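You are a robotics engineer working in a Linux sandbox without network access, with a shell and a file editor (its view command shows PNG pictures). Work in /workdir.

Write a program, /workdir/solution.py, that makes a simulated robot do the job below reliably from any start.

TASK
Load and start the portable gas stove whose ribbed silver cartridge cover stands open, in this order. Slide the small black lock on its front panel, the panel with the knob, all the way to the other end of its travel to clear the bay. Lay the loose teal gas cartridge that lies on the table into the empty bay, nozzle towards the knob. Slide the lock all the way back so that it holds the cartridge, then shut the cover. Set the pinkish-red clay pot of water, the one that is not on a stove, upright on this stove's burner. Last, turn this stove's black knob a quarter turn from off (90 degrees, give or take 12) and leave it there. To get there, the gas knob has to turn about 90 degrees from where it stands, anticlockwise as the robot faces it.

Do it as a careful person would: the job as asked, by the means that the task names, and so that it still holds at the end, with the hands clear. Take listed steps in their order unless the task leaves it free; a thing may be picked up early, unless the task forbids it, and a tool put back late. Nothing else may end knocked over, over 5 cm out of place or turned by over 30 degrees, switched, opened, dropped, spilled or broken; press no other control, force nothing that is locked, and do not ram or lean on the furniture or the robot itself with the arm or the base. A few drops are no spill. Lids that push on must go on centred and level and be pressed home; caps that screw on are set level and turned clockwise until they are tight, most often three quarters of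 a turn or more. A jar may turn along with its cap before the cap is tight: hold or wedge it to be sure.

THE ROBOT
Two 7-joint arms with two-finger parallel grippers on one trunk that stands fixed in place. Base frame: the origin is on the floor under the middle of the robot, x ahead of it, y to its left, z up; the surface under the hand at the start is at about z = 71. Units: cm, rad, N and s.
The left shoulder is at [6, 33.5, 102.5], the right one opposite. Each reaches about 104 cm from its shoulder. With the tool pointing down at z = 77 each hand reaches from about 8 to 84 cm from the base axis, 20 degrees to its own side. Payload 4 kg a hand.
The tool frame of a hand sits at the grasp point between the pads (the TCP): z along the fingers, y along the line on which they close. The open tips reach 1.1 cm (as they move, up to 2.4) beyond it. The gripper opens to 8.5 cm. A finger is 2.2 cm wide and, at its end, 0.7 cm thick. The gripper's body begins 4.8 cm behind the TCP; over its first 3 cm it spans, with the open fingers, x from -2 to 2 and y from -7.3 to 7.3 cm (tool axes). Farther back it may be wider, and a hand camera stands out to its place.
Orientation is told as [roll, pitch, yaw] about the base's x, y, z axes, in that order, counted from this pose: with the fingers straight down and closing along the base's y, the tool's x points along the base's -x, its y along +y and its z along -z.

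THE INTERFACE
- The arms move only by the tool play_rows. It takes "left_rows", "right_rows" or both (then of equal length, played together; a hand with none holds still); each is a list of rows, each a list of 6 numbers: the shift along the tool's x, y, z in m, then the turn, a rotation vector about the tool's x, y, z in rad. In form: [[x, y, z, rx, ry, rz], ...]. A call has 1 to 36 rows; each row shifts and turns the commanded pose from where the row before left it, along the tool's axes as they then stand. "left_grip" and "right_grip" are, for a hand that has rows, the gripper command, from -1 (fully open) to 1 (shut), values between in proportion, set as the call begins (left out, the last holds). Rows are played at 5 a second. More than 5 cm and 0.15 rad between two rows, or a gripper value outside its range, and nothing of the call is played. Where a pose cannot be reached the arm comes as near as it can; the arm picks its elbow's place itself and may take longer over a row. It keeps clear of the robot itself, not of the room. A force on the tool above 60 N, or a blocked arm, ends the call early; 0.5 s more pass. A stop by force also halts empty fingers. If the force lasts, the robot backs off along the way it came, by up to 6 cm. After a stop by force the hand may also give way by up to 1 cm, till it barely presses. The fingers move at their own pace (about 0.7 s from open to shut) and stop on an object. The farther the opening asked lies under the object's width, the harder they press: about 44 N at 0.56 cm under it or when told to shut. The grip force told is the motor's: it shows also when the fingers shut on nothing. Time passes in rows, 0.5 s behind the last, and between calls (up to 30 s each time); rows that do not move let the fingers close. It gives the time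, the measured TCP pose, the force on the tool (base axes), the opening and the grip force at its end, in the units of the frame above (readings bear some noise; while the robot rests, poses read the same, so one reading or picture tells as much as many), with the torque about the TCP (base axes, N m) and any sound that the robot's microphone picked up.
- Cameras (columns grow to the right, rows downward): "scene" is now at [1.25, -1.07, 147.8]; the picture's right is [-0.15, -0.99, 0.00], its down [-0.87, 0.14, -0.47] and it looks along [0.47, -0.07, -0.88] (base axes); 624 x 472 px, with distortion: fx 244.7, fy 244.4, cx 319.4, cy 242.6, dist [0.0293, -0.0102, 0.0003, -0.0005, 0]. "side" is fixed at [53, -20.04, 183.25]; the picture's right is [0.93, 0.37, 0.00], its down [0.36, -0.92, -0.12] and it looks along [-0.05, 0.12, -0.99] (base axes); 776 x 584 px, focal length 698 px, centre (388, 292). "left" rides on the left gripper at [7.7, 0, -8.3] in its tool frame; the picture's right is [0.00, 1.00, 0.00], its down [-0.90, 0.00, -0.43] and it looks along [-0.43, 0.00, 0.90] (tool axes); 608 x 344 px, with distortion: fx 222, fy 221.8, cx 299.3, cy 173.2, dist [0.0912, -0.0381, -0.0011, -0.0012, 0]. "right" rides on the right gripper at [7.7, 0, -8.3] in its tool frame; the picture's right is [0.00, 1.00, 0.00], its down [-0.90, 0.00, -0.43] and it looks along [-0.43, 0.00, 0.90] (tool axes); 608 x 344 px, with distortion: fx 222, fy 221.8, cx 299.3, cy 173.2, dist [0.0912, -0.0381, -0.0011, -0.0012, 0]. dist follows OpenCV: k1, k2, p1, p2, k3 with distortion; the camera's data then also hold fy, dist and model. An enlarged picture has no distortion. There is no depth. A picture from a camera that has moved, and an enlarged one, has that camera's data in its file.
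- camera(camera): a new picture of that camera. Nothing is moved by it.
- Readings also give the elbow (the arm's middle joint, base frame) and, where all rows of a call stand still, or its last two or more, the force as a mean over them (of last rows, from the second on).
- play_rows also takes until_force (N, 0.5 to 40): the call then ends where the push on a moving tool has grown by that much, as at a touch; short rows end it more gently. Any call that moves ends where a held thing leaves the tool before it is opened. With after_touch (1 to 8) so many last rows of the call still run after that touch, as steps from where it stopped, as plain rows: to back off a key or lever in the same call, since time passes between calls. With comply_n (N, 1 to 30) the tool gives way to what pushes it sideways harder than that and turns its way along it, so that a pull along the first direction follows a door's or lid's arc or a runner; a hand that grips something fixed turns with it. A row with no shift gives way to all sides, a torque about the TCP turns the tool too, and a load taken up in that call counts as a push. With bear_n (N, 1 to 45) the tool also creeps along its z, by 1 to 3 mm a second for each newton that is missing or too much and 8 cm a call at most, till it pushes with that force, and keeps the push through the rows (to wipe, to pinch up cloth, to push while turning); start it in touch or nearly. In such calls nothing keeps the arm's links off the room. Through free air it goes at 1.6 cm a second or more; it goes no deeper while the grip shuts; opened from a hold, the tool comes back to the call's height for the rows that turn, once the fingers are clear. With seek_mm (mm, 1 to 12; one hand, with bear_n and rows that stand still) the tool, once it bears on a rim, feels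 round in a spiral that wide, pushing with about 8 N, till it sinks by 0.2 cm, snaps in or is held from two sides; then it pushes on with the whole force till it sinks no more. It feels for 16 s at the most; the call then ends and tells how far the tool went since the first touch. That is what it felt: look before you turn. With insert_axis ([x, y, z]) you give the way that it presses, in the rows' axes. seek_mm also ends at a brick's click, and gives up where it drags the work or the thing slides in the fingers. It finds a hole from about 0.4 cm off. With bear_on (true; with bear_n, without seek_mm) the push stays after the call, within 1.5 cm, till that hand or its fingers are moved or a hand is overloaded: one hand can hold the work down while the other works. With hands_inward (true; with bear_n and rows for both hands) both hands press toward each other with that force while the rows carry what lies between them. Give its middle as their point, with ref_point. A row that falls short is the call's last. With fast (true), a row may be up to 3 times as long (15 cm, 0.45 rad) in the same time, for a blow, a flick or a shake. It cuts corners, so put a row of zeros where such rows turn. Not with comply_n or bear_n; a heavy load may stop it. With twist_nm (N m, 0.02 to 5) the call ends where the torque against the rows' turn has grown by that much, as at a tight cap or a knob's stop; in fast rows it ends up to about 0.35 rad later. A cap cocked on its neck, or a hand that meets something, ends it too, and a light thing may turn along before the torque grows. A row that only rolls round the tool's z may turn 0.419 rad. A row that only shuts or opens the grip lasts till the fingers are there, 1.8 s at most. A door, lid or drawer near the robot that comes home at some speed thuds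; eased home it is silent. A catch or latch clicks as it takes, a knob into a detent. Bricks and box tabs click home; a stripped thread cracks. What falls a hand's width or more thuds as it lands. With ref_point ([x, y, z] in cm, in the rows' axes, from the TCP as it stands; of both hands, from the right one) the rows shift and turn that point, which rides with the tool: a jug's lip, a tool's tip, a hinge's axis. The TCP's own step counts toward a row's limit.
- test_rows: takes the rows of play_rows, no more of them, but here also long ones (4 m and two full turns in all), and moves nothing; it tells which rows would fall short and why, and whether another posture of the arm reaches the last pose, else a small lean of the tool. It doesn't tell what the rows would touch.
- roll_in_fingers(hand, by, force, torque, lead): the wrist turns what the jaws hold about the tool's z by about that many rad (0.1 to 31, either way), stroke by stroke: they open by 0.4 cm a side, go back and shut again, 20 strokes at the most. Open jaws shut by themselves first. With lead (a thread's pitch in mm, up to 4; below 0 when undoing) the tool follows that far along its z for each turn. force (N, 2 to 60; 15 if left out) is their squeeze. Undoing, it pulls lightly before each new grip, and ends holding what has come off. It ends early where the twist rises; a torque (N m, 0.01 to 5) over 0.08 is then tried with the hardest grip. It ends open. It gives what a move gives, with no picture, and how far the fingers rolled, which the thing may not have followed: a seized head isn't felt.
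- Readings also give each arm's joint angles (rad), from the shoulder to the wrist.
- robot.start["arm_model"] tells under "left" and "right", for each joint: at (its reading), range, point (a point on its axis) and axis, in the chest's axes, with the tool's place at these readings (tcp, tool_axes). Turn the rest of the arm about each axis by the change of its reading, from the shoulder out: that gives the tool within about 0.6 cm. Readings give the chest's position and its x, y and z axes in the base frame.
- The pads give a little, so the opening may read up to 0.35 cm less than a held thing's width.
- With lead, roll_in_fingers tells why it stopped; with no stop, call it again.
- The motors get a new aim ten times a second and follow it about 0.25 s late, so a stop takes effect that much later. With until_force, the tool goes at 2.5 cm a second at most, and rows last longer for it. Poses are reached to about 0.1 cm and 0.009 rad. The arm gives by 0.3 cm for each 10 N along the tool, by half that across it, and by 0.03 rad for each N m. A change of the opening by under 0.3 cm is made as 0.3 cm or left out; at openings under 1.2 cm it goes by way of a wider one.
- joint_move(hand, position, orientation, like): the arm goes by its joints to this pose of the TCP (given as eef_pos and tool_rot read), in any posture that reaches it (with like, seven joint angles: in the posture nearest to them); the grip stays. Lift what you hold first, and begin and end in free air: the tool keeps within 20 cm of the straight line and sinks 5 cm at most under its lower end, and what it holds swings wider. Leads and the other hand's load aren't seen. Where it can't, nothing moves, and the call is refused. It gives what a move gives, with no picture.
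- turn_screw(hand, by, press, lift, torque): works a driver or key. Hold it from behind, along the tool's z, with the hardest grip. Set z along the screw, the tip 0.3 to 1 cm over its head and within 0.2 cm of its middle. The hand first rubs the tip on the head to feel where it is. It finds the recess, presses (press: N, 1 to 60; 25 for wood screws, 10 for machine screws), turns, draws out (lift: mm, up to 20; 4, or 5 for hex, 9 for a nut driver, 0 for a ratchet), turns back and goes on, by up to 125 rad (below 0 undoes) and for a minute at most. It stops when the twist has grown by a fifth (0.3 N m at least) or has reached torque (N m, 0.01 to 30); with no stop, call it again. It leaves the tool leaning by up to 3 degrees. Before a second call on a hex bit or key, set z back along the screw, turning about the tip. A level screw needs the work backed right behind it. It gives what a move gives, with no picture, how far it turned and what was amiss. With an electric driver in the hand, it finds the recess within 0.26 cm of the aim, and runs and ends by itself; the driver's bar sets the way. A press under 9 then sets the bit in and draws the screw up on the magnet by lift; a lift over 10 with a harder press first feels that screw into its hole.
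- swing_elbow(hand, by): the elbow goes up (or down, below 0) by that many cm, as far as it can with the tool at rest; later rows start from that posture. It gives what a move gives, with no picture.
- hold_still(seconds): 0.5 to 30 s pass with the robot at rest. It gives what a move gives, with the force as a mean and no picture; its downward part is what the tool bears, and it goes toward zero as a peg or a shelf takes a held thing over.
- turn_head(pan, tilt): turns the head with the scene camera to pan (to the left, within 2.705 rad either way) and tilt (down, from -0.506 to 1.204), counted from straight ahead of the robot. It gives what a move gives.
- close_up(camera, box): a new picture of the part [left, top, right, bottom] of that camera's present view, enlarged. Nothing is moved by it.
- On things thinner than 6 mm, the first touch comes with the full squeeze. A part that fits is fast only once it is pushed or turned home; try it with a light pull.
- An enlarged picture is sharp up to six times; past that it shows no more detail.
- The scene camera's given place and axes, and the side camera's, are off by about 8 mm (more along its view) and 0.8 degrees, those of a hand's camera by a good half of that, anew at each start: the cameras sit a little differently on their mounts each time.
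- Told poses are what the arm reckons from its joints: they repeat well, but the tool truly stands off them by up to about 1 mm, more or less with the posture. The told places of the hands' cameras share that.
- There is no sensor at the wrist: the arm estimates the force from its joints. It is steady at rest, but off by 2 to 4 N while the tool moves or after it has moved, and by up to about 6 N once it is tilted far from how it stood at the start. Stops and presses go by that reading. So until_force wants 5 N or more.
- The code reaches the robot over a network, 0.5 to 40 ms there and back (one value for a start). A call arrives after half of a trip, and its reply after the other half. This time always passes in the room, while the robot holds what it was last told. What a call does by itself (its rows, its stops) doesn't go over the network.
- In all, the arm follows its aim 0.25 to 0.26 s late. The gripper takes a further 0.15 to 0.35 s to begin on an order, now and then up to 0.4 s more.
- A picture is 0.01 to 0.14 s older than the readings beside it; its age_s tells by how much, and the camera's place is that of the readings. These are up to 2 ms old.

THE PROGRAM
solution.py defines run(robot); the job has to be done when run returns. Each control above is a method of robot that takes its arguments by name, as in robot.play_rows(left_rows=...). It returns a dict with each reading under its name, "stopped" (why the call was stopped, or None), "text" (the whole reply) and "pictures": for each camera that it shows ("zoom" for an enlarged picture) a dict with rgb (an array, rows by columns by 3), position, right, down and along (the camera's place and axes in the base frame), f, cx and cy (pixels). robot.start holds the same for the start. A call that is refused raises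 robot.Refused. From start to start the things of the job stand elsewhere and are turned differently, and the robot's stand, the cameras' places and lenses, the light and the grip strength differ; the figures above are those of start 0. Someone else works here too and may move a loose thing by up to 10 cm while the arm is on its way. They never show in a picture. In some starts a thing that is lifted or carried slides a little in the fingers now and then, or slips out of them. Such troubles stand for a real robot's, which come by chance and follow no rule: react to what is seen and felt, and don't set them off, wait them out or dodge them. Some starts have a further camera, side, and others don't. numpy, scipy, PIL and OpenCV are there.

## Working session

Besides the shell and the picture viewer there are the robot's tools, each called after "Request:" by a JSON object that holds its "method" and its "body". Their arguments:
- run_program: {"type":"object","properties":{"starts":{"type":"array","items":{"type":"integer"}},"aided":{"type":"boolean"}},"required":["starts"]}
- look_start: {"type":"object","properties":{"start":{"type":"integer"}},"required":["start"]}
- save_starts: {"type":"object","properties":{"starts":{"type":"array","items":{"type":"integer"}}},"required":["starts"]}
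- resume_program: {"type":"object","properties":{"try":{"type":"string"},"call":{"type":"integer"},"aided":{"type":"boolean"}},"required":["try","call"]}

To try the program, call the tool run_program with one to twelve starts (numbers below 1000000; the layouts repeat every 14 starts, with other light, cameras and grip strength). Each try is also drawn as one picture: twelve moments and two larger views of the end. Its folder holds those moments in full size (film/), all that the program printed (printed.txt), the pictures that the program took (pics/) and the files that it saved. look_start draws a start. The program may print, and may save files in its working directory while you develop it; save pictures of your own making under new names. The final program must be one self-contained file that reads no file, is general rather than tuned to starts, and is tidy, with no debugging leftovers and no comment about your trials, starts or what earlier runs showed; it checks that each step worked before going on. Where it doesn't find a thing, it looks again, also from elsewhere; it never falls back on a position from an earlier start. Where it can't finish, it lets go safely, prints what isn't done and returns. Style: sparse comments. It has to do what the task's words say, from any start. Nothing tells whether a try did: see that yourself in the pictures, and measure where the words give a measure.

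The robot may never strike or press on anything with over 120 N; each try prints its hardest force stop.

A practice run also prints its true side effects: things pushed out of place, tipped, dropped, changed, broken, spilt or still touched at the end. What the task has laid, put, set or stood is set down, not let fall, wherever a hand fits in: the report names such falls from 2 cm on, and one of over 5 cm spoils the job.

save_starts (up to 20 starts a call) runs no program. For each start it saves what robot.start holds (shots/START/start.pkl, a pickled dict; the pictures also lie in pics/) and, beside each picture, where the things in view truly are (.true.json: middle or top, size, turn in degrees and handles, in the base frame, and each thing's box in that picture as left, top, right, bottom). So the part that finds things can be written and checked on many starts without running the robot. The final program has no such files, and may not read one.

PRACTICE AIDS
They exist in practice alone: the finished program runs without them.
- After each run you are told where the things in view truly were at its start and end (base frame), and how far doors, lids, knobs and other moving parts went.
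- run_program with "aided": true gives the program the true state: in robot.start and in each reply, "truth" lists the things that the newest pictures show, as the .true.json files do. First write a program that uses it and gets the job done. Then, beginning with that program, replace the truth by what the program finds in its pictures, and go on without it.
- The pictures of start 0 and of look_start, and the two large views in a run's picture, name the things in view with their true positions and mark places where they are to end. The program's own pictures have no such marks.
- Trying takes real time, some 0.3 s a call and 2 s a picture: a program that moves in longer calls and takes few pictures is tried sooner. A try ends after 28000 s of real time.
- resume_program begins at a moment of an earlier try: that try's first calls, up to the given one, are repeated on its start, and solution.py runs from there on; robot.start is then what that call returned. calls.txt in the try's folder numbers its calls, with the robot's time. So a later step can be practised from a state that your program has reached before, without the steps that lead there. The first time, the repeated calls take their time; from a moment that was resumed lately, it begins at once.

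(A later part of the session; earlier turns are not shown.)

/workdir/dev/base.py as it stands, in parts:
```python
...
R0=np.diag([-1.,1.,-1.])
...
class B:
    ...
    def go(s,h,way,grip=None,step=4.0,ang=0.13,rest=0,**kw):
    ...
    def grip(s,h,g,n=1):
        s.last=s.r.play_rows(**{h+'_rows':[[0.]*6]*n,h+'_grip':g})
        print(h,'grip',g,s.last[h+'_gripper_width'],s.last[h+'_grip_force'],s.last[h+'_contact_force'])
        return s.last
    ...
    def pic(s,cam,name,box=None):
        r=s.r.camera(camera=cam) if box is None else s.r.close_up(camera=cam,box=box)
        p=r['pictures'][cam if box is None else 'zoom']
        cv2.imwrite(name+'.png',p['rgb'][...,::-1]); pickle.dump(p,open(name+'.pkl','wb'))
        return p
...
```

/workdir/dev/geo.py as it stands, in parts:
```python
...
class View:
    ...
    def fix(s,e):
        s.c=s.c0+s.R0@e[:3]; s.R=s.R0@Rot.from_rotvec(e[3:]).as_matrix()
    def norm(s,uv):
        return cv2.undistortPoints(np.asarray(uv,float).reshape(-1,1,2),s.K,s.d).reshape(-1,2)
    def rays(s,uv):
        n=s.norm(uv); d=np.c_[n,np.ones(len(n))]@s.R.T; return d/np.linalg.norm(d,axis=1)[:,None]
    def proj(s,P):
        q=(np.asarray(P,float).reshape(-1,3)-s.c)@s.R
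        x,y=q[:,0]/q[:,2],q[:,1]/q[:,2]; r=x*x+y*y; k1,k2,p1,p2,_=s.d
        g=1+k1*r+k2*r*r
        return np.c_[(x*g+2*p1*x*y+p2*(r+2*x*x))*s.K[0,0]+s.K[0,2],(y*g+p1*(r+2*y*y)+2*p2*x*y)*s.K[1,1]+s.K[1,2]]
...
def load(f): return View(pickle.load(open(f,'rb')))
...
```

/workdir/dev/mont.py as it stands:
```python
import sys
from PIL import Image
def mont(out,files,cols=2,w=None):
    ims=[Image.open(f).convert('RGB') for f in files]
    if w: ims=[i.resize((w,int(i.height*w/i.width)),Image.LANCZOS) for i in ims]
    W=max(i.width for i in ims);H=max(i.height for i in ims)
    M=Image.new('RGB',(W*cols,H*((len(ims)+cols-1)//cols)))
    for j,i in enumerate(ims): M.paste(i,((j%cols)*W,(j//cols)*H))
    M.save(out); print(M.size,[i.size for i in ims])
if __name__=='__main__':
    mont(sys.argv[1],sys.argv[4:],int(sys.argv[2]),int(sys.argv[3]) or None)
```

Request:
{"method": "run_program", "body": {"starts": [0], "aided": true}}

```text
start 0: the program ran to its end; ended at 78 s after 73 calls; force stops 0; side effects: none; picture: runs/004_start0/film.png
truly, at the start (base frame, cm): cartridge lock middle [43.9, 6.1, 78.2], slid to 4.2 (shut 0.0, open 4.2); gas cartridge middle [52.8, -17.0, 74.2], turned -90.0 degrees; first stove cartridge bay top [51.1, 4.2, 72.9], turned -86.0 degrees; cartridge cover middle [51.8, -4.2, 77.3], turned to 100.0 degrees (shut 0.0, open 100.0); clay pot middle [81.6, -16.5, 74.5], turned -175.0 degrees; first stove burner top [48.7, 21.2, 80.9], turned -86.0 degrees; gas knob middle [36.0, 2.9, 76.1], turned to 0.0 degrees (shut 0.0, open 100.0); wind guard middle [48.7, 21.2, 80.9], turned -86.0 degrees; gas stove middle [49.0, 16.4, 76.0], turned -86.0 degrees; folded hand towel middle [46.1, 43.1, 72.2], its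 own corners [[36.7, 48.3, 71.3], [36.6, 47.5, 71.9], [35.7, 46.6, 72.4], [37.3, 48.3, 73.0]], 27% lying open
truly, at the end (base frame, cm): cartridge lock middle [43.9, 6.1, 78.2], slid to 4.2 (shut 0.0, open 4.2); gas cartridge middle [52.8, -17.0, 74.2], turned -90.0 degrees; first stove cartridge bay top [51.1, 4.2, 72.9], turned -86.0 degrees; cartridge cover middle [51.8, -4.2, 77.3], turned to 100.0 degrees (shut 0.0, open 100.0); clay pot middle [81.6, -16.5, 74.5], turned -175.0 degrees; first stove burner top [48.7, 21.2, 80.9], turned -86.0 degrees; gas knob middle [36.0, 2.9, 76.1], turned to 0.0 degrees (shut 0.0, open 100.0); wooden pestle middle [48.1, 67.2, 85.1], turned -100.0 degrees; folded hand towel middle [46.1, 43.1, 72.2], its own corners [[36.7, 48.3, 71.3], [36.6, 47.5, 71.9], [35.7, 46.6, 72.4], [37.3, 48.3, 73.0]], 27% lying open; wind guard middle [48.7, 21.2, 80.9], turned -86.0 degrees; wooden mortar middle [46.7, 70.4, 79.4], turned -50.0 degrees
truly, parts that move: cartridge lock slides from 0 (shut) to 42 (open) mm: 42 at the start, 42 to 42 on the way, 42 at the end; cartridge cover turns from 0 (shut) to 100 (open) degrees: 100 at the start, 100 to 100 on the way, 100 at the end; gas knob turns from 0 (shut) to 100 (open) degrees: 0 at the start, 0 to 0 on the way, 0 at the end
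0.02] 0.007 F [0.5, 0.3, 0.5] M [-0.05, 0.09, -0.09] w 8.52 0.1 q [0.77, 0.716, 0.244, 1.14, -0.145, 1.192, -0.546] stop None
right t 28.4 at [56.49 -2.72 97.16] err [-0.09  0.05 -0.01] 0.005 F [-0.4, -0.4, -0.7] M [0.09, -0.15, 0.03] w 8.52 0.1 q [0.606, 0.764, 0.36, 1.0, -0.414, 1.48, -1.21] stop None
right t 30.4 at [49.81 -5.   97.17] err [ 0.05 -0.03 -0.01] 0.006 F [-0.3, -0.2, -1.0] M [0.18, -0.2, -0.07] w 8.52 0.1 q [0.773, 0.545, 0.508, 1.438, -0.464, 1.223, -1.744] stop None
right t 32.3 at [ 56.23 -14.96  89.89] err [-0.03 -0.08  0.01] 0.006 F [1.5, 0.9, -1.3] M [-0.13, 0.05, 0.18] w 8.52 0.1 q [-0.054, 0.63, -0.072, 1.712, -0.812, 0.869, -0.97] stop None
right t 34.1 at [ 40.24 -14.84  89.84] err [-0.02  0.04 -0.04] 0.008 F [0.5, 1.4, -0.2] M [-0.19, -0.04, 0.11] w 8.52 0.1 q [-0.147, 0.375, -0.18, 2.241, -1.026, 0.67, -0.679] stop None
right t 37.3 at [40.04 -3.07 99.49] err [-0.02 -0.01  0.07] 0.004 F [-0.6, 0.8, -0.5] M [-0.21, -0.29, -0.14] w 8.52 0.0 q [1.077, 0.288, 0.571, 1.756, -0.347, 0.997, -2.735] stop None
right t 48.9 at [ 48.08 -31.92  94.83] err [ 0.08  0.08 -0.17] 0.007 F [0.5, -1.1, 0.9] M [0.22, -0.01, -0.11] w 8.52 0.1 q [-0.103, 0.372, -0.166, 1.738, 0.065, 1.035, 3.058] stop None
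right grip -1 8.52 0.1 [0.5, -1.0, 0.9]
right grip -0.5 6.43 0.1 [0.5, -1.0, 0.9]
right grip 0 4.25 0.1 [0.5, -1.0, 0.8]
right grip 0.5 2.11 0.0 [0.4, -1.1, 0.8]
right grip 1 0.0 32.9 [0.5, -0.9, 1.0]
right t 61.5 at [ 44.93 -19.97 110.01] err [-0.07  0.03  0.01] 0.005 F [0.0, 0.9, -0.9] M [-0.17, -0.06, -0.13] w 0.0 33.1 q [0.126, 0.248, -0.264, 1.407, 0.07, 1.496, 2.754] stop None
right grip 1 0.0 32.6 [2.8, 0.0, -2.2]
(array([ 31.05,   6.  , 117.99]), array([[ 0.70597231, -0.70823364, -0.00286488],
       [ 0.00112437, -0.0029243 ,  0.99999509],
       [-0.70823854, -0.70597207, -0.00126816]]))
right grip 0 4.32 0.0 [2.6, -0.3, -2.3]
(array([ 31.05,   6.  , 117.99]), array([[ 0.70597231, -0.70823364, -0.00286488],
       [ 0.00112437, -0.0029243 ,  0.99999509],
       [-0.70823854, -0.70597207, -0.00126816]]))
right grip -0.5 6.41 0.0 [2.7, -0.1, -2.3]
(array([ 31.05,   6.  , 117.99]), array([[ 0.70597231, -0.70823364, -0.00286488],
       [ 0.00112437, -0.0029243 ,  0.99999509],
       [-0.70823854, -0.70597207, -0.00126816]]))
right grip -1 8.52 0.0 [2.6, -0.1, -2.3]
(array([ 31.05,   6.  , 117.99]), array([[ 0.70597231, -0.70823364, -0.00286488],
       [ 0.00112437, -0.0029243 ,  0.99999509],
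       [-0.70823854, -0.70597207, -0.00126816]]))
```

```bash
cd /workdir/runs/004_start0; python3 ../../dev/mont.py /tmp/a.png 3 0 z2.png z3.png z5.png z6.png z7.png z8.png z10.png z13.png z14.png
cat > /tmp/s.py <<'EOF'
exec(open('/workdir/dev/geo.py').read())
out=[]
for g in (1,0,-.5,-1):
    v=load(f'shape{g}.pkl');p,R=pickle.load(open(f'shape{g}_pose.pkl','rb'))
    s=22;Y,Z=np.meshgrid(np.arange(-10*s,10*s)/s,np.arange(-18*s,4*s)/s)
    P=p+Y[...,None]*R[:,1]+Z[...,None]*R[:,2]
    m=v.proj(P.reshape(-1,3)).reshape(*Y.shape,2).astype(np.float32)
    w=cv2.remap(v.rgb,m[...,0],m[...,1],cv2.INTER_CUBIC); w=(255*(w/255)**.6).astype(np.uint8)
    for k in range(-10,10): w[::4,(k+10)*s]=(0,255,0) if k%5 else (255,0,0)
    for k in range(-18,4): w[(k+18)*s,::4]=(0,255,0) if k%5 else (255,0,0)
    out.append(w)
cv2.imwrite('/tmp/b.png',np.hstack(out)[...,::-1])
EOF
python3 /tmp/s.py
```

```text
(1824, 1038) [(608, 346), (608, 346), (608, 346), (608, 346), (608, 346), (608, 346), (608, 346), (608, 346), (608, 346)]
```

View /tmp/a.png

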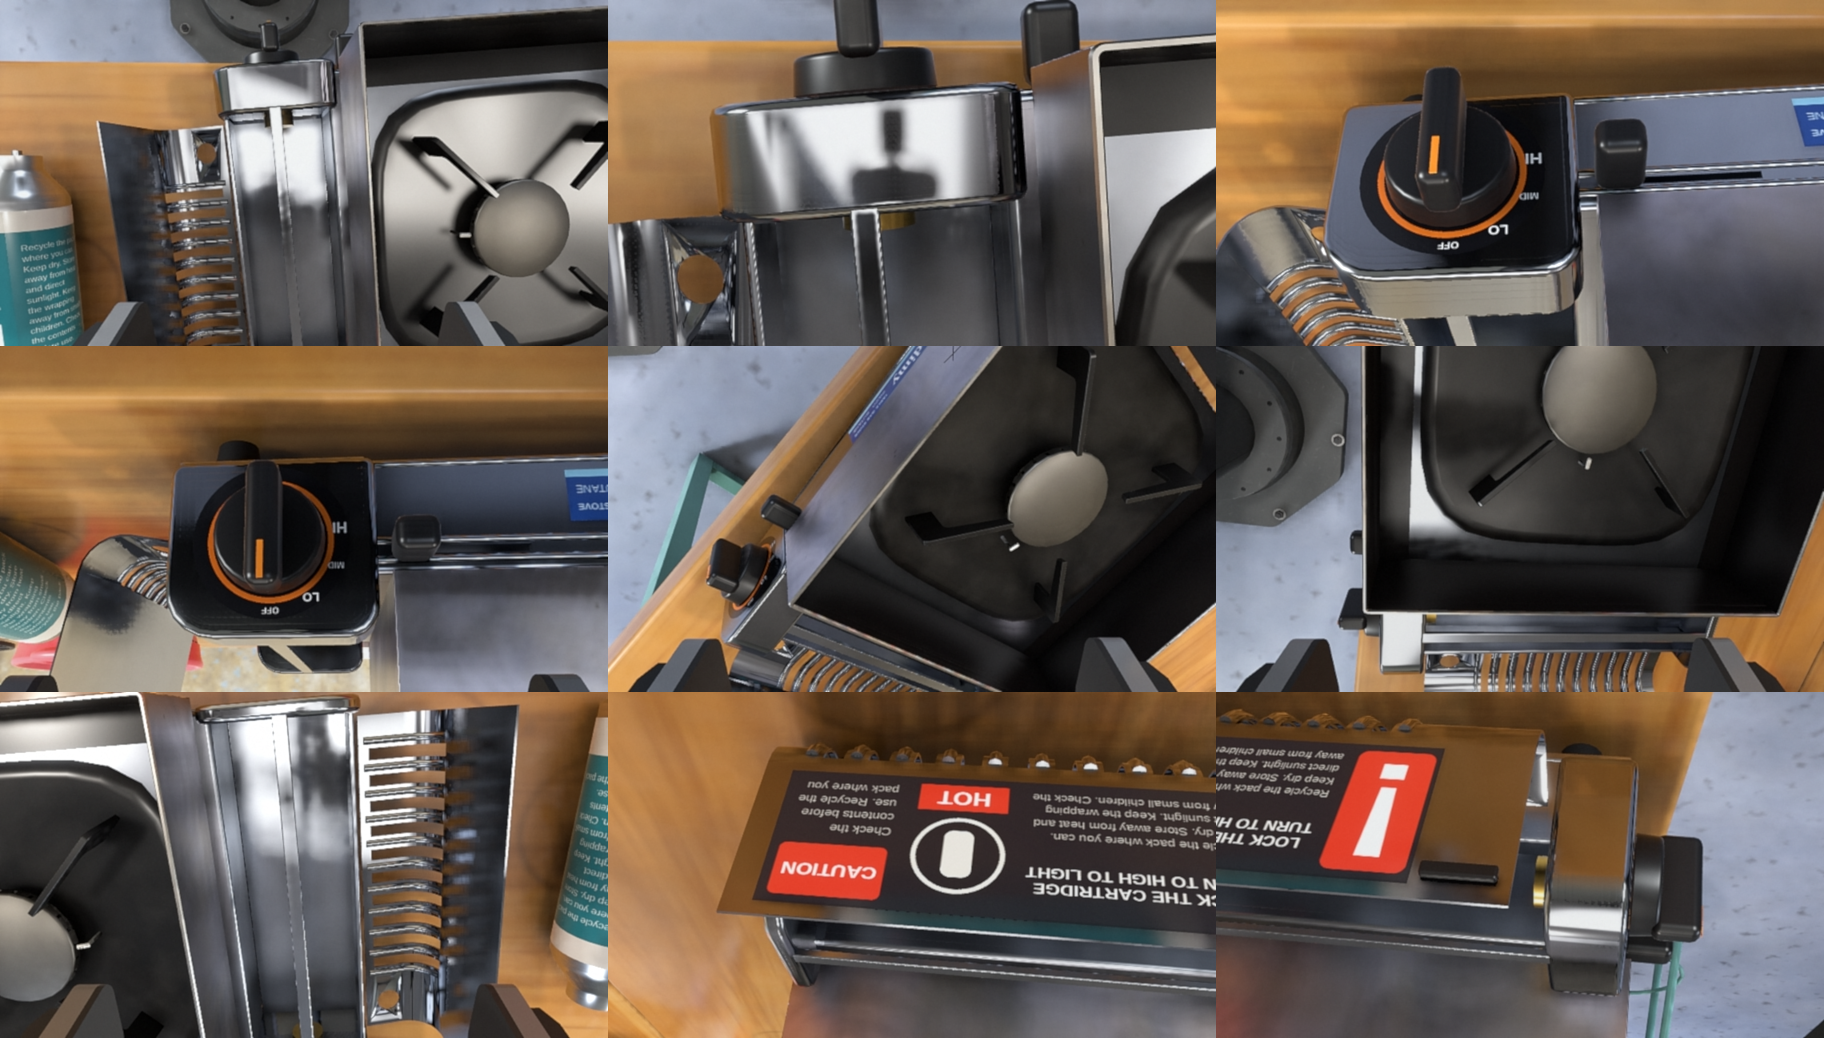

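View /tmp/b.png

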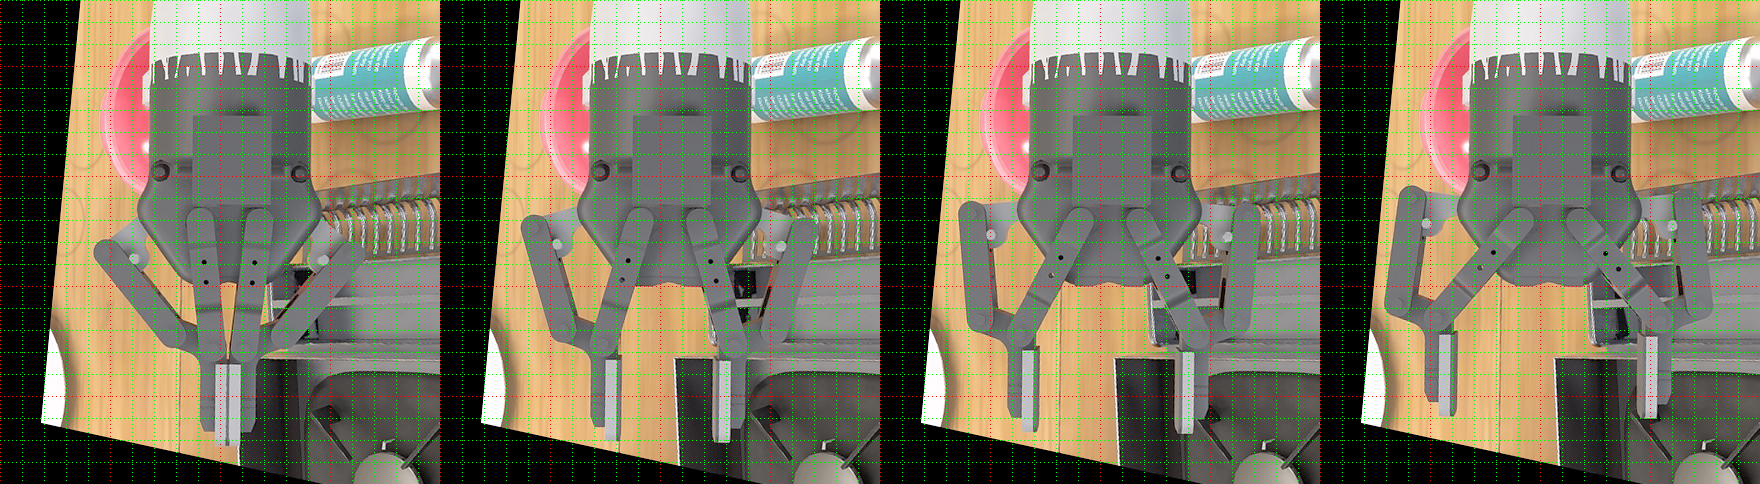

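```bash
cd /workdir; cat > /tmp/c.py <<'EOF'
exec(open('/workdir/dev/geo.py').read())
import glob
fs=sorted(glob.glob('/workdir/runs/004_start0/[vz]*.pkl')+glob.glob('/workdir/runs/003_start0/[vz][0356789]*.pkl'))
V=[load(f) for f in fs]
sift=cv2.SIFT_create(contrastThreshold=0.004,enable_precise_upscale=True)
F=[]
for v in V:
    g=cv2.cvtColor(v.rgb,cv2.COLOR_RGB2GRAY)
    k,d=sift.detectAndCompute(g,None); F.append((np.array([p.pt for p in k]),d,np.array([p.size for p in k])))
M=[]
bf=cv2.BFMatcher()
def res(i,j,a,b):
    da=a@V[i].R.T;db=b@V[j].R.T;t=V[j].c-V[i].c
    n=np.cross(da,db); e=n@t
    return e/np.sqrt((np.cross(t,da)**2).sum(1)+(np.cross(t,db)**2).sum(1))*222
for i in range(len(V)):
  for j in range(i+1,len(V)):
    if np.linalg.norm(V[i].c-V[j].c)<3: continue
    m=[a for a,b in bf.knnMatch(F[i][1],F[j][1],k=2) if a.distance<0.7*b.distance and F[i][2][a.queryIdx]<8]
    if not m: continue
    a=F[i][0][[x.queryIdx for x in m]];b=F[j][0][[x.trainIdx for x in m]]
    mv=np.linalg.norm(a-b,axis=1)>4
    a=V[i].rays(a)@V[i].R;b=V[j].rays(b)@V[j].R
    ok=(abs(res(i,j,a,b))<7)&mv
    if ok.sum()>7: M.append((i,j,a[ok],b[ok]))
def f(e):
    for v in V: v.fix(e)
    return np.concatenate([res(*m) for m in M])
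r=least_squares(f,np.zeros(6),loss='cauchy',f_scale=0.5,x_scale=[1,1,1,.02,.02,.02])
r=least_squares(f,r.x,loss='cauchy',f_scale=0.2,x_scale=[1,1,1,.02,.02,.02])
print(len(r.fun),r.x.round(4).tolist(),np.median(abs(f(np.zeros(6)))),np.median(abs(r.fun)),np.sqrt(np.diag(np.linalg.inv(r.jac.T@r.jac)))*.3)
EOF
time python3 /tmp/c.py
```

```text
5296 [0.1016, -0.4169, 0.7802, -0.0092, 0.0032, 0.0012] 0.486223531607799 0.24202108156803426 [0.01125762 0.01786729 0.03636113 0.00026697 0.00026892 0.0004256 ]
real	0m30.726s
user	0m56.030s
sys	0m0.654s
```

```bash
cd /workdir; cat > dev/model.py <<'EOF'
exec(open('/workdir/dev/geo.py').read())
E0=np.array([0.1016, -0.4169, 0.7802, -0.0092, 0.0032, 0.0012])
def L(n,run='004_start0',e=E0):
    v=load(f'/workdir/runs/{run}/{n}.pkl'); v.fix(e); return v
PS=np.radians(4.5);S=Rot.from_euler('z',PS).as_matrix();O=np.array([48.7,21.2,71])
def W(p): return np.asarray(p,float)@S.T+O
def ortho(v,axis,val,ra,rb,s=30,gam=.7):
    a,b=[k for k in range(3) if k!=axis]
    A,Bb=np.meshgrid(np.arange(ra[0]*s,ra[1]*s)/s,np.arange(rb[0]*s,rb[1]*s)/s)
    P=np.zeros(A.shape+(3,));P[...,a]=A;P[...,b]=Bb;P[...,axis]=val
    m=v.proj(W(P.reshape(-1,3))).reshape(*A.shape,2).astype(np.float32)
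    w=cv2.remap(v.rgb,m[...,0],m[...,1],cv2.INTER_CUBIC); w=(255*(w/255)**gam).astype(np.uint8)
    for k in range(ra[0],ra[1]):
        w[::5,(k-ra[0])*s]=(0,255,0) if k%5 else (255,0,0)
        if k%2==0: cv2.putText(w,str(k),((k-ra[0])*s+2,10),0,.35,(255,255,0))
    for k in range(rb[0],rb[1]):
        w[(k-rb[0])*s,::5]=(0,255,0) if k%5 else (255,0,0)
        if k%2==0: cv2.putText(w,str(k),(2,(k-rb[0])*s+10),0,.35,(255,255,0))
    return w
def show(ims,cols,out='/tmp/a.png'):
    H=max(i.shape[0] for i in ims);Wd=max(i.shape[1] for i in ims)
    M=np.zeros((H*((len(ims)+cols-1)//cols),Wd*cols,3),np.uint8)
    for j,i in enumerate(ims): M[(j//cols)*H:(j//cols)*H+i.shape[0],(j%cols)*Wd:(j%cols)*Wd+i.shape[1]]=i
    cv2.imwrite(out,M[...,::-1])
EOF
cat > /tmp/o.py <<'EOF'
exec(open('/workdir/dev/model.py').read())
show([ortho(L('z5'),0,-13,(-23,-6),(-1,11),36),ortho(L('z6'),0,-13,(-23,-6),(-1,11),36),ortho(L('z11','003_start0'),0,-13,(-23,-6),(-1,11),36),
ortho(L('z5'),0,-15.8,(-23,-6),(-1,11),36),ortho(L('z6'),0,-15.8,(-23,-6),(-1,11),36),ortho(L('z11','003_start0'),0,-15.8,(-23,-6),(-1,11),36)],3)
EOF
python3 /tmp/o.py
```

```text
(no output)
```

View /tmp/a.png

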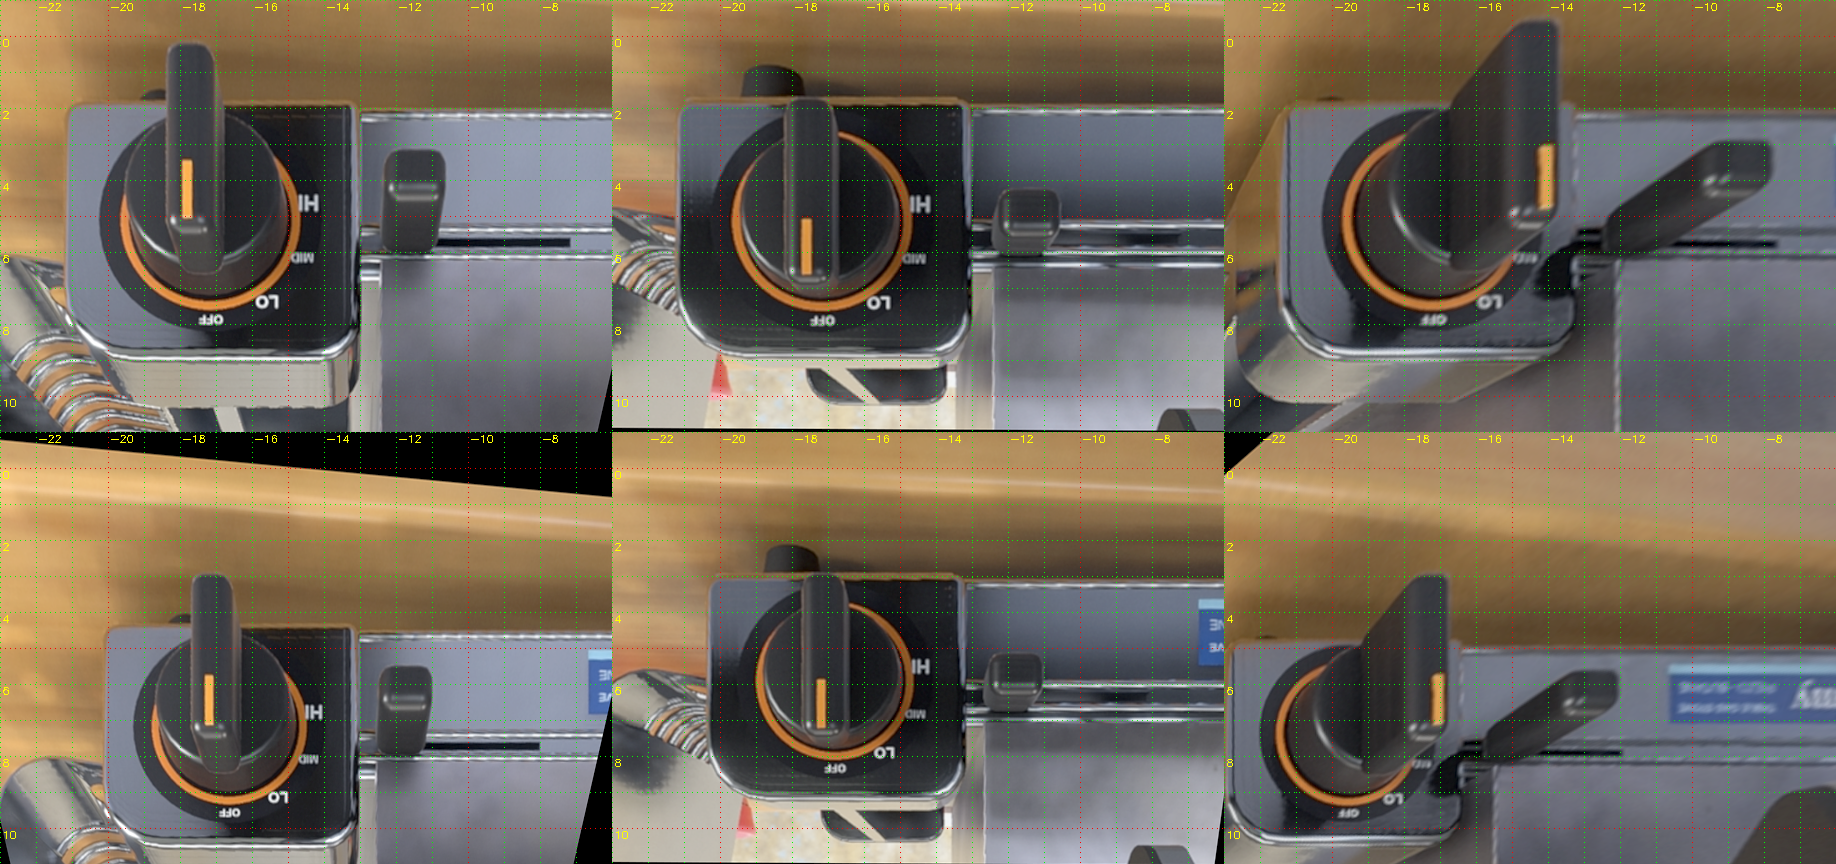

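```bash
cd /workdir; cat > /tmp/o.py <<'EOF'
exec(open('/workdir/dev/model.py').read())
import glob
fs=sorted(glob.glob('/workdir/runs/004_start0/[vz]*.pkl')+glob.glob('/workdir/runs/003_start0/[vz][0356789]*.pkl'))
V=[load(f) for f in fs]
for v in V: v.fix(E0)
def tomo(axis,ts,ra,rb,s):
    a,b=[k for k in range(3) if k!=axis]
    A,Bb=np.meshgrid(np.arange(ra[0]*s,ra[1]*s)/s,np.arange(rb[0]*s,rb[1]*s)/s)
    acc=np.zeros(A.shape)
    for v in V:
        g=np.sqrt(v.rgb.astype(np.float32)+8);tot=0;n=0
        for t in ts:
            P=np.zeros(A.shape+(3,));P[...,a]=A;P[...,b]=Bb;P[...,axis]=t
            m=v.proj(W(P.reshape(-1,3))).reshape(*A.shape,2).astype(np.float32)
            w=cv2.remap(g,m[...,0],m[...,1],cv2.INTER_CUBIC,borderMode=cv2.BORDER_REPLICATE)
            tot=tot+w
        tot/=len(ts)
        e=np.sqrt((cv2.Sobel(tot,-1,1,0)**2+cv2.Sobel(tot,-1,0,1)**2).sum(2))
        e=np.clip(e-cv2.GaussianBlur(e,(0,0),s*.2),0,None)
        acc+=np.sqrt(np.minimum(e,6))
    acc-=np.percentile(acc,30);w=cv2.cvtColor(np.clip(acc/acc.max()*255,0,255).astype(np.uint8),cv2.COLOR_GRAY2RGB)
    for k in range(ra[0],ra[1]):
        w[::6,(k-ra[0])*s]=(0,255,0) if k%5 else (255,0,0); cv2.putText(w,str(k),((k-ra[0])*s+2,10),0,.35,(255,255,0))
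    for k in range(rb[0],rb[1]):
        w[(k-rb[0])*s,::6]=(0,255,0) if k%5 else (255,0,0); cv2.putText(w,str(k),(2,(k-rb[0])*s+10),0,.35,(255,255,0))
    return w
show([tomo(0,np.linspace(-8,9,12),(-29,-10),(0,15),50)],1)
EOF
time python3 /tmp/o.py
```

```text
real	0m40.266s
user	1m13.231s
sys	0m5.588s
```

View /tmp/a.png

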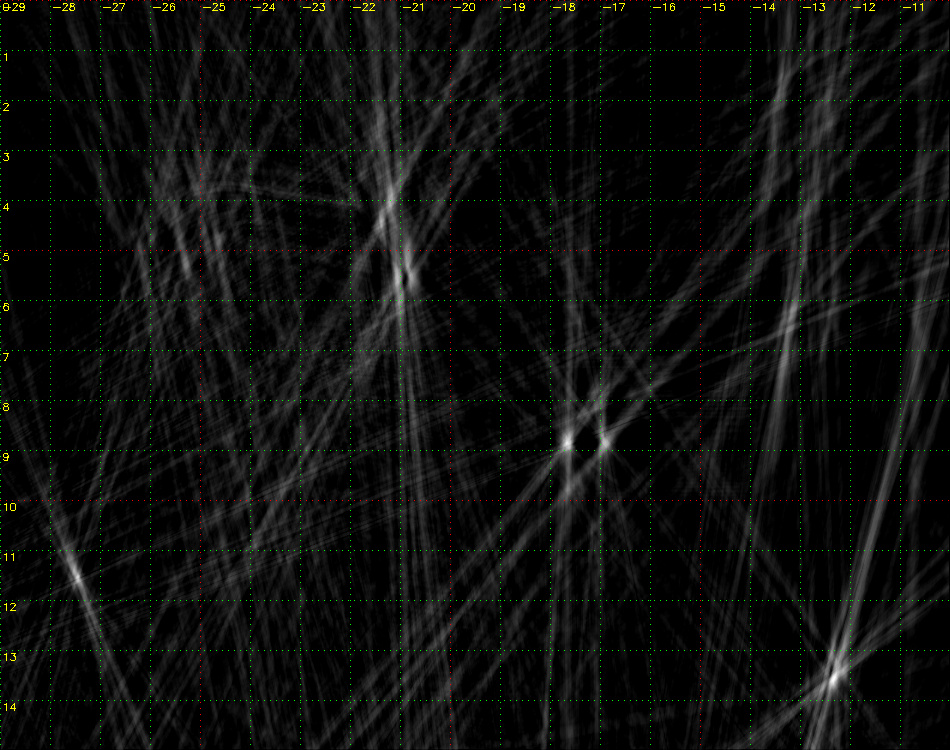

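```bash
cd /workdir; cat > dev/fit2d.py <<'EOF'
import numpy as np, cv2
from scipy.optimize import differential_evolution
def seg(a,b,n=25): return np.linspace(a,b,n)
def finger(op):
    h=op/2; ry=3.76-(4.26-h); rz=np.sqrt(5.715**2-ry**2); dz=rz-4.3
    ang=np.arctan2(rz,ry)-np.arctan2(4.3,3.76)
    tip=1.1+dz
    oj=np.array([h+2.53,tip-5.1]); dr=np.array([3.06+3.15*np.cos(ang)+.38*np.sin(ang),-8.35+3.15*np.sin(ang)-.38*np.cos(ang)-.3])
    P=np.vstack([seg((h,tip),(h+.7,tip),5),seg((h+.7,tip),(h+.7,tip-.65),4),seg((h+.7,tip-.65),(h+1.0,tip-.65),3),seg((h+1,tip-.65),(h+1.35,tip-1.4),6),seg((h+1.35,tip-1.4),(h+1.35,tip-3.2)),seg((h+1.35,tip-3.2),oj+[.2,.55])])
    t=np.linspace(-1.5,1.5,12)
    P=np.vstack([P,oj+.58*np.c_[np.cos(t),np.sin(t)],dr+.55*np.c_[np.cos(t),np.sin(t)],seg(oj+[.58,0],dr+[.55,0])])
    return np.vstack([P,P*[-1,1]])
OB=[((4.8,13.5),(5.0,6.5)),((3.75,8.85),(4.5,8.85)),((3.7,6.3),(5,6.3)),((3.7,6.3),(3.6,2)),((-3.6,5.55),(-3.8,5.55)),((-3.6,5.55),(-3.6,2)),((-3.8,4.4),(-8.8,4.4)),((-8.8,4.4),(-10.25,11.5))]
def dist(P,ob=OB):
    D=[]
    for a,b in ob:
        a=np.array(a);b=np.array(b);t=np.clip((P-a)@(b-a)/((b-a)@(b-a)),0,1)
        D.append(np.linalg.norm(P-a-t[:,None]*(b-a),axis=1).min())
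    return np.array(D)
def place(op,th,d,v0,w0):
    F=finger(op);y=F[:,0];b=d-F[:,1]
    return np.c_[v0+y*np.cos(th)-b*np.sin(th),w0+y*np.sin(th)+b*np.cos(th)]
def clear(th,d,v0,w0,op2=6.9):
    return np.minimum(np.minimum(dist(place(6.35,th,d,v0,w0)),dist(place(op2,th,d,v0,w0))),dist(np.array([[v0,w0]]))-3.2+.15)
if __name__=='__main__':
  for d in (1.0,1.4):
    for w0 in (6,6.5,7,7.5,8,8.5,9,9.5):
        best=max((clear(np.radians(t),d,v,w0).min(),t,v) for t in range(4,36,2) for v in np.arange(-2.5,.5,.1))
        print(d,w0,np.round(best,2),clear(np.radians(best[1]),d,best[2],w0).round(2))
EOF
python3 dev/fit2d.py
```

```text
1.0 6 [ 2.0e-02  2.8e+01 -5.0e-01] [1.49 0.34 0.86 0.86 0.08 0.02 0.03 0.02]
1.0 6.5 [ 0.07 18.   -0.6 ] [0.53 0.07 0.69 0.69 0.1  0.07 0.09 0.93]
1.0 7 [ 0.07 24.   -0.8 ] [1.35 0.47 1.5  1.5  0.1  0.07 0.25 0.1 ]
1.0 7.5 [ 0.26 14.   -0.9 ] [0.39 0.26 1.46 1.46 0.28 0.28 1.19 1.47]
1.0 8 [ 0.54 18.   -0.9 ] [0.9  0.54 1.85 1.85 0.58 0.6  1.57 1.17]
1.0 8.5 [ 0.82 20.   -1.1 ] [1.56 0.83 2.23 2.23 0.82 0.82 1.86 0.95]
1.0 9 [ 1.14 20.   -1.1 ] [1.69 1.14 2.46 2.46 1.21 1.21 2.28 1.14]
1.0 9.5 [ 1.42 14.   -1.5 ] [1.7  1.44 3.06 3.06 1.42 1.42 2.54 1.48]
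1.4 6 [ 0.04 24.   -0.2 ] [0.93 0.06 0.86 0.84 0.38 0.04 0.04 0.22]
1.4 6.5 [ 0.06 24.   -0.5 ] [1.22 0.33 1.15 1.15 0.19 0.06 0.11 0.17]
1.4 7 [ 0.14 14.   -0.7 ] [0.29 0.14 1.31 1.31 0.19 0.19 1.   1.54]
1.4 7.5 [ 0.44 18.   -0.7 ] [0.78 0.49 1.51 1.51 0.44 0.44 1.33 1.21]
1.4 8 [ 0.67 22.   -0.8 ] [1.63 0.73 1.76 1.76 0.67 0.67 1.64 0.81]
1.4 8.5 [ 1.02 22.   -0.8 ] [1.63 1.04 1.96 1.96 1.02 1.02 2.03 1.02]
1.4 9 [ 1.33 20.   -0.9 ] [1.62 1.36 2.28 2.28 1.33 1.33 2.39 1.34]
1.4 9.5 [ 1.62 16.   -1.1 ] [1.64 1.63 2.72 2.72 1.62 1.62 2.72 1.71]
```

```bash
cd /workdir; cat > dev/e0.py <<'EOF'
PS=np.radians(4.5);S=Rot.from_euler('z',PS).as_matrix();O=np.array([48.7,21.2-0.0,71])+S@[0,-17.2,0]
def W(*p): return np.asarray(p,float)@S.T+O
def Rx(a): return Rot.from_euler('x',a,degrees=True).as_matrix()
def Ry(a): return Rot.from_euler('y',a,degrees=True).as_matrix()
def Rz(a): return Rot.from_euler('z',a,degrees=True).as_matrix()
def G(w): return 1-w/4.26
def tiplen(op): return 1.1+np.sqrt(5.715**2-(op/2-.5)**2)-4.3
def tr(b,*names):
    r=b.r.camera(camera='side')
    for t in r['truth'] if isinstance(r['truth'],list) else r['truth']['things']:
        if any(n in t['name'] for n in names): print('   TRUE',t['name'],{k:t[k] for k in ('centre','now','yaw','tilt') if k in t})
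def lock(b,v0,v1):
    R=S@Ry(-38)@R0; op=2.7; back=-R[:,2]*tiplen(op)
    b.go('right',[(W(-18,v0,18)+back,R),(W(-14.4,v0,5.2)+back-R[:,2]*4,R)],grip=G(op))
    b.go('right',[(W(-14.4,v0,5.2)+back,R)],step=1,until_force=8,rest=2)
    b.pic('right','lock%d'%v0)
    sg=np.sign(v1-v0)
    for x in (1,2,3,4,4.6,4.9,5.2):
        b.go('right',[(W(-14.4,v0+sg*x,5.2)+back,R)],step=.5,rest=2)
        if b.last['stopped'] or abs(b.last['right_contact_force'][1])>12: break
    tr(b,'lock','gas stove')
    b.go('right',[(W(-14.4,v1,5.2)+back,R),(W(-14.4,v1,5.2)+back-R[:,2]*4,R),(W(-18,v1,18)+back,R)],step=2)
EOF
cat > dev/e1.py <<'EOF'
def run(robot):
    b=B(robot)
    b.go('left',[([35,45,112],R0)])
    lock(b,5.45,9.65)
    c=np.array([52.8,-17,74.2]); a=np.array([-1.,0,0]); s=-7.8; d=1.3
    g=c+a*s+[0,0,d]
    b.go('right',[([40,-5,95],R0),(g+[0,0,12],R0)],grip=-1)
    b.pic('right','pre')
    b.go('right',[(g,R0)],step=2,until_force=10)
    b.grip('right',1,2)
    b.pic('right','held0')
    b.go('right',[(g+[0,0,15],R0)],step=2,rest=3)
    b.pic('right','held1');tr(b,'gas cartridge')
    al=12;th=20
    Rc=S@Ry(-al); R=Rc@Rx(th)@R0
    # nose tip place
    def pose(nose):
        ax=Rc@[1,0,0]
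        return nose+ax*(10.15-s)-R[:,2]*d,R
    nose=W(-9.3,-.3,4.2)
    up=S@[0,-.2,1]
    b.go('right',[pose(nose+up*16),pose(nose+up*9)],step=3,rest=2)
    b.pic('right','over'); b.pic('side','s_over',[330,150,530,320]);tr(b,'gas cartridge')
    for h in (5,3,2,1.5,1,.5,0):
        b.go('right',[pose(nose+up*h)],step=.5,until_force=7,rest=2)
        if b.last['stopped']: break
    b.pic('right','in'); b.pic('scene','s_in',[240,160,360,275]);tr(b,'gas cartridge','gas stove','cover')
    b.grip('right',G(6.9),5)
    b.pic('right','rel');tr(b,'gas cartridge','gas stove','cover')
    p,R=b.pose('right')
    b.go('right',[(p+up*12,R)],step=1.5,until_force=8)
    b.pic('right','out');tr(b,'gas cartridge','gas stove','cover')
EOF
cat dev/base.py dev/e0.py dev/e1.py > solution.py
```

```text
(no output)
```

Request:
{"method": "run_program", "body": {"starts": [0], "aided": true}}

```text
start 0: the program ran to its end; ended at 58 s after 41 calls; force stops 0; side effects: none; picture: runs/005_start0/film.png
truly, at the start (base frame, cm): cartridge lock middle [43.9, 6.1, 78.2], slid to 4.2 (shut 0.0, open 4.2); gas cartridge middle [52.8, -17.0, 74.2], turned -90.0 degrees; first stove cartridge bay top [51.1, 4.2, 72.9], turned -86.0 degrees; cartridge cover middle [51.8, -4.2, 77.3], turned to 100.0 degrees (shut 0.0, open 100.0); clay pot middle [81.6, -16.5, 74.5], turned -175.0 degrees; first stove burner top [48.7, 21.2, 80.9], turned -86.0 degrees; gas knob middle [36.0, 2.9, 76.1], turned to 0.0 degrees (shut 0.0, open 100.0); wind guard middle [48.7, 21.2, 80.9], turned -86.0 degrees; gas stove middle [49.0, 16.4, 76.0], turned -86.0 degrees; folded hand towel middle [46.1, 43.1, 72.2], its own corners [[36.7, 48.3, 71.3], [36.6, 47.5, 71.9],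 [35.7, 46.6, 72.4], [37.3, 48.3, 73.0]], 27% lying open
truly, at the end (base frame, cm): cartridge lock middle [43.5, 10.3, 78.2], slid to 0.0 (shut 0.0, open 4.2); gas cartridge middle [50.9, 4.0, 76.2], turned -84.0 degrees; first stove cartridge bay top [51.1, 4.2, 72.9], turned -86.0 degrees; cartridge cover middle [51.7, -4.2, 77.3], turned to 100.0 degrees (shut 0.0, open 100.0); clay pot middle [81.6, -16.5, 74.5], turned -175.0 degrees; first stove burner top [48.7, 21.2, 80.9], turned -86.0 degrees; gas knob middle [35.9, 3.0, 76.1], turned to 0.0 degrees (shut 0.0, open 100.0); wind guard middle [48.7, 21.2, 80.9], turned -86.0 degrees; gas stove middle [49.0, 16.4, 76.0], turned -86.0 degrees; wooden pestle middle [48.1, 67.2, 85.1], turned -100.0 degrees; folded hand towel middle [46.1, 43.1, 72.2], its own corners [[36.7, 48.3, 71.3], [36.6, 47.5, 71.9], [35.7, 46.6, 72.4], [37.3, 48.3, 73.0]], 27% lying open; wooden mortar middle [46.7, 70.4, 79.4], turned -50.0 degrees
truly, parts that move: cartridge lock slides from 0 (shut) to 42 (open) mm: 42 at the start, -0 to 42 on the way, 0 at the end; cartridge cover turns from 0 (shut) to 100 (open) degrees: 100 at the start, 100 to 100 on the way, 100 at the end; gas knob turns from 0 (shut) to 100 (open) degrees: 0 at the start, 0 to 0 on the way, 0 at the end
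gas cartridge {'centre': [52.9, -16.9, 89.3], 'yaw': -91.0, 'tilt': 89}
right t 38.4 at [58.23  2.07 89.21] err [ 0.   -0.07  0.08] 0.003 F [-0.2, 1.3, -3.8] M [-0.19, -0.44, 0.0] w 6.43 43.6 q [0.091, 0.803, -0.693, 1.449, 0.398, 0.702, 2.463] stop None
   TRUE gas cartridge {'centre': [50.9, 2.0, 86.5], 'yaw': -82.0, 'tilt': 101}
right t 41.3 at [58.2   2.99 85.13] err [0.03 0.05 0.  ] 0.004 F [0.6, 0.9, -2.0] M [-0.22, -0.3, 0.13] w 6.43 43.0 q [0.127, 0.86, -0.651, 1.475, 0.435, 0.614, 2.431] stop None
right t 43.2 at [58.13  3.31 83.12] err [-0.   -0.03 -0.01] 0.006 F [0.9, 2.1, -3.2] M [-0.29, -0.11, 0.17] w 6.43 43.2 q [0.14, 0.887, -0.632, 1.499, 0.456, 0.553, 2.417] stop None
right t 44.8 at [58.13  3.58 82.12] err [ 0.01  0.04 -0.01] 0.003 F [0.6, 2.0, -1.6] M [-0.38, -0.18, 0.1] w 6.43 43.4 q [0.155, 0.904, -0.618, 1.491, 0.463, 0.548, 2.409] stop None
right t 45.9 at [58.06  3.62 81.66] err [-0.05 -0.02  0.03] 0.002 F [1.0, 2.5, -1.6] M [-0.36, -0.1, 0.03] w 6.43 42.6 q [0.159, 0.909, -0.611, 1.497, 0.466, 0.534, 2.403] stop None
right t 47.2 at [58.19  3.69 81.08] err [ 0.09 -0.05 -0.05] 0.003 F [1.8, 2.0, -1.9] M [-0.39, -0.07, 0.09] w 6.43 42.8 q [0.162, 0.92, -0.607, 1.494, 0.471, 0.529, 2.403] stop None
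right t 48.3 at [57.99  3.82 80.71] err [-0.1  -0.02  0.08] 0.003 F [2.7, 1.1, -0.8] M [-0.35, 0.12, 0.26] w 6.43 43.5 q [0.168, 0.923, -0.6, 1.499, 0.475, 0.518, 2.396] stop None
right t 49.6 at [58.18  3.98 80.3 ] err [0.09 0.04 0.17] 0.014 F [3.5, 0.6, 2.7] M [-0.23, 0.64, 0.33] w 6.43 43.5 q [0.162, 0.939, -0.609, 1.485, 0.469, 0.524, 2.402] stop None
   TRUE gas cartridge {'centre': [50.8, 3.9, 77.5], 'yaw': -82.0, 'tilt': 102}
   TRUE cartridge cover {'centre': [51.7, -4.2, 77.3], 'now': 100.0}
   TRUE gas stove {'centre': [49.0, 16.4, 76.0], 'yaw': -86.0, 'tilt': 0}
right grip -0.619718309859155 6.89 0.0 [2.1, 1.8, -0.6]
   TRUE gas cartridge {'centre': [50.9, 4.0, 76.2], 'yaw': -84.0, 'tilt': 90}
   TRUE cartridge cover {'centre': [51.7, -4.2, 77.3], 'now': 100.0}
   TRUE gas stove {'centre': [49.0, 16.4, 76.0], 'yaw': -86.0, 'tilt': 0}
right t 58.1 at [58.1   1.52 92.08] err [-0.26 -0.07 -0.22] 0.017 F [0.7, 0.9, -1.5] M [-0.18, -0.16, -0.16] w 6.89 0.0 q [0.047, 0.768, -0.749, 1.44, 0.398, 0.749, 2.461] stop None
   TRUE gas cartridge {'centre': [50.9, 4.0, 76.2], 'yaw': -84.0, 'tilt': 90}
   TRUE cartridge cover {'centre': [51.7, -4.2, 77.3], 'now': 100.0}
   TRUE gas stove {'centre': [49.0, 16.4, 76.0], 'yaw': -86.0, 'tilt': 0}
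```

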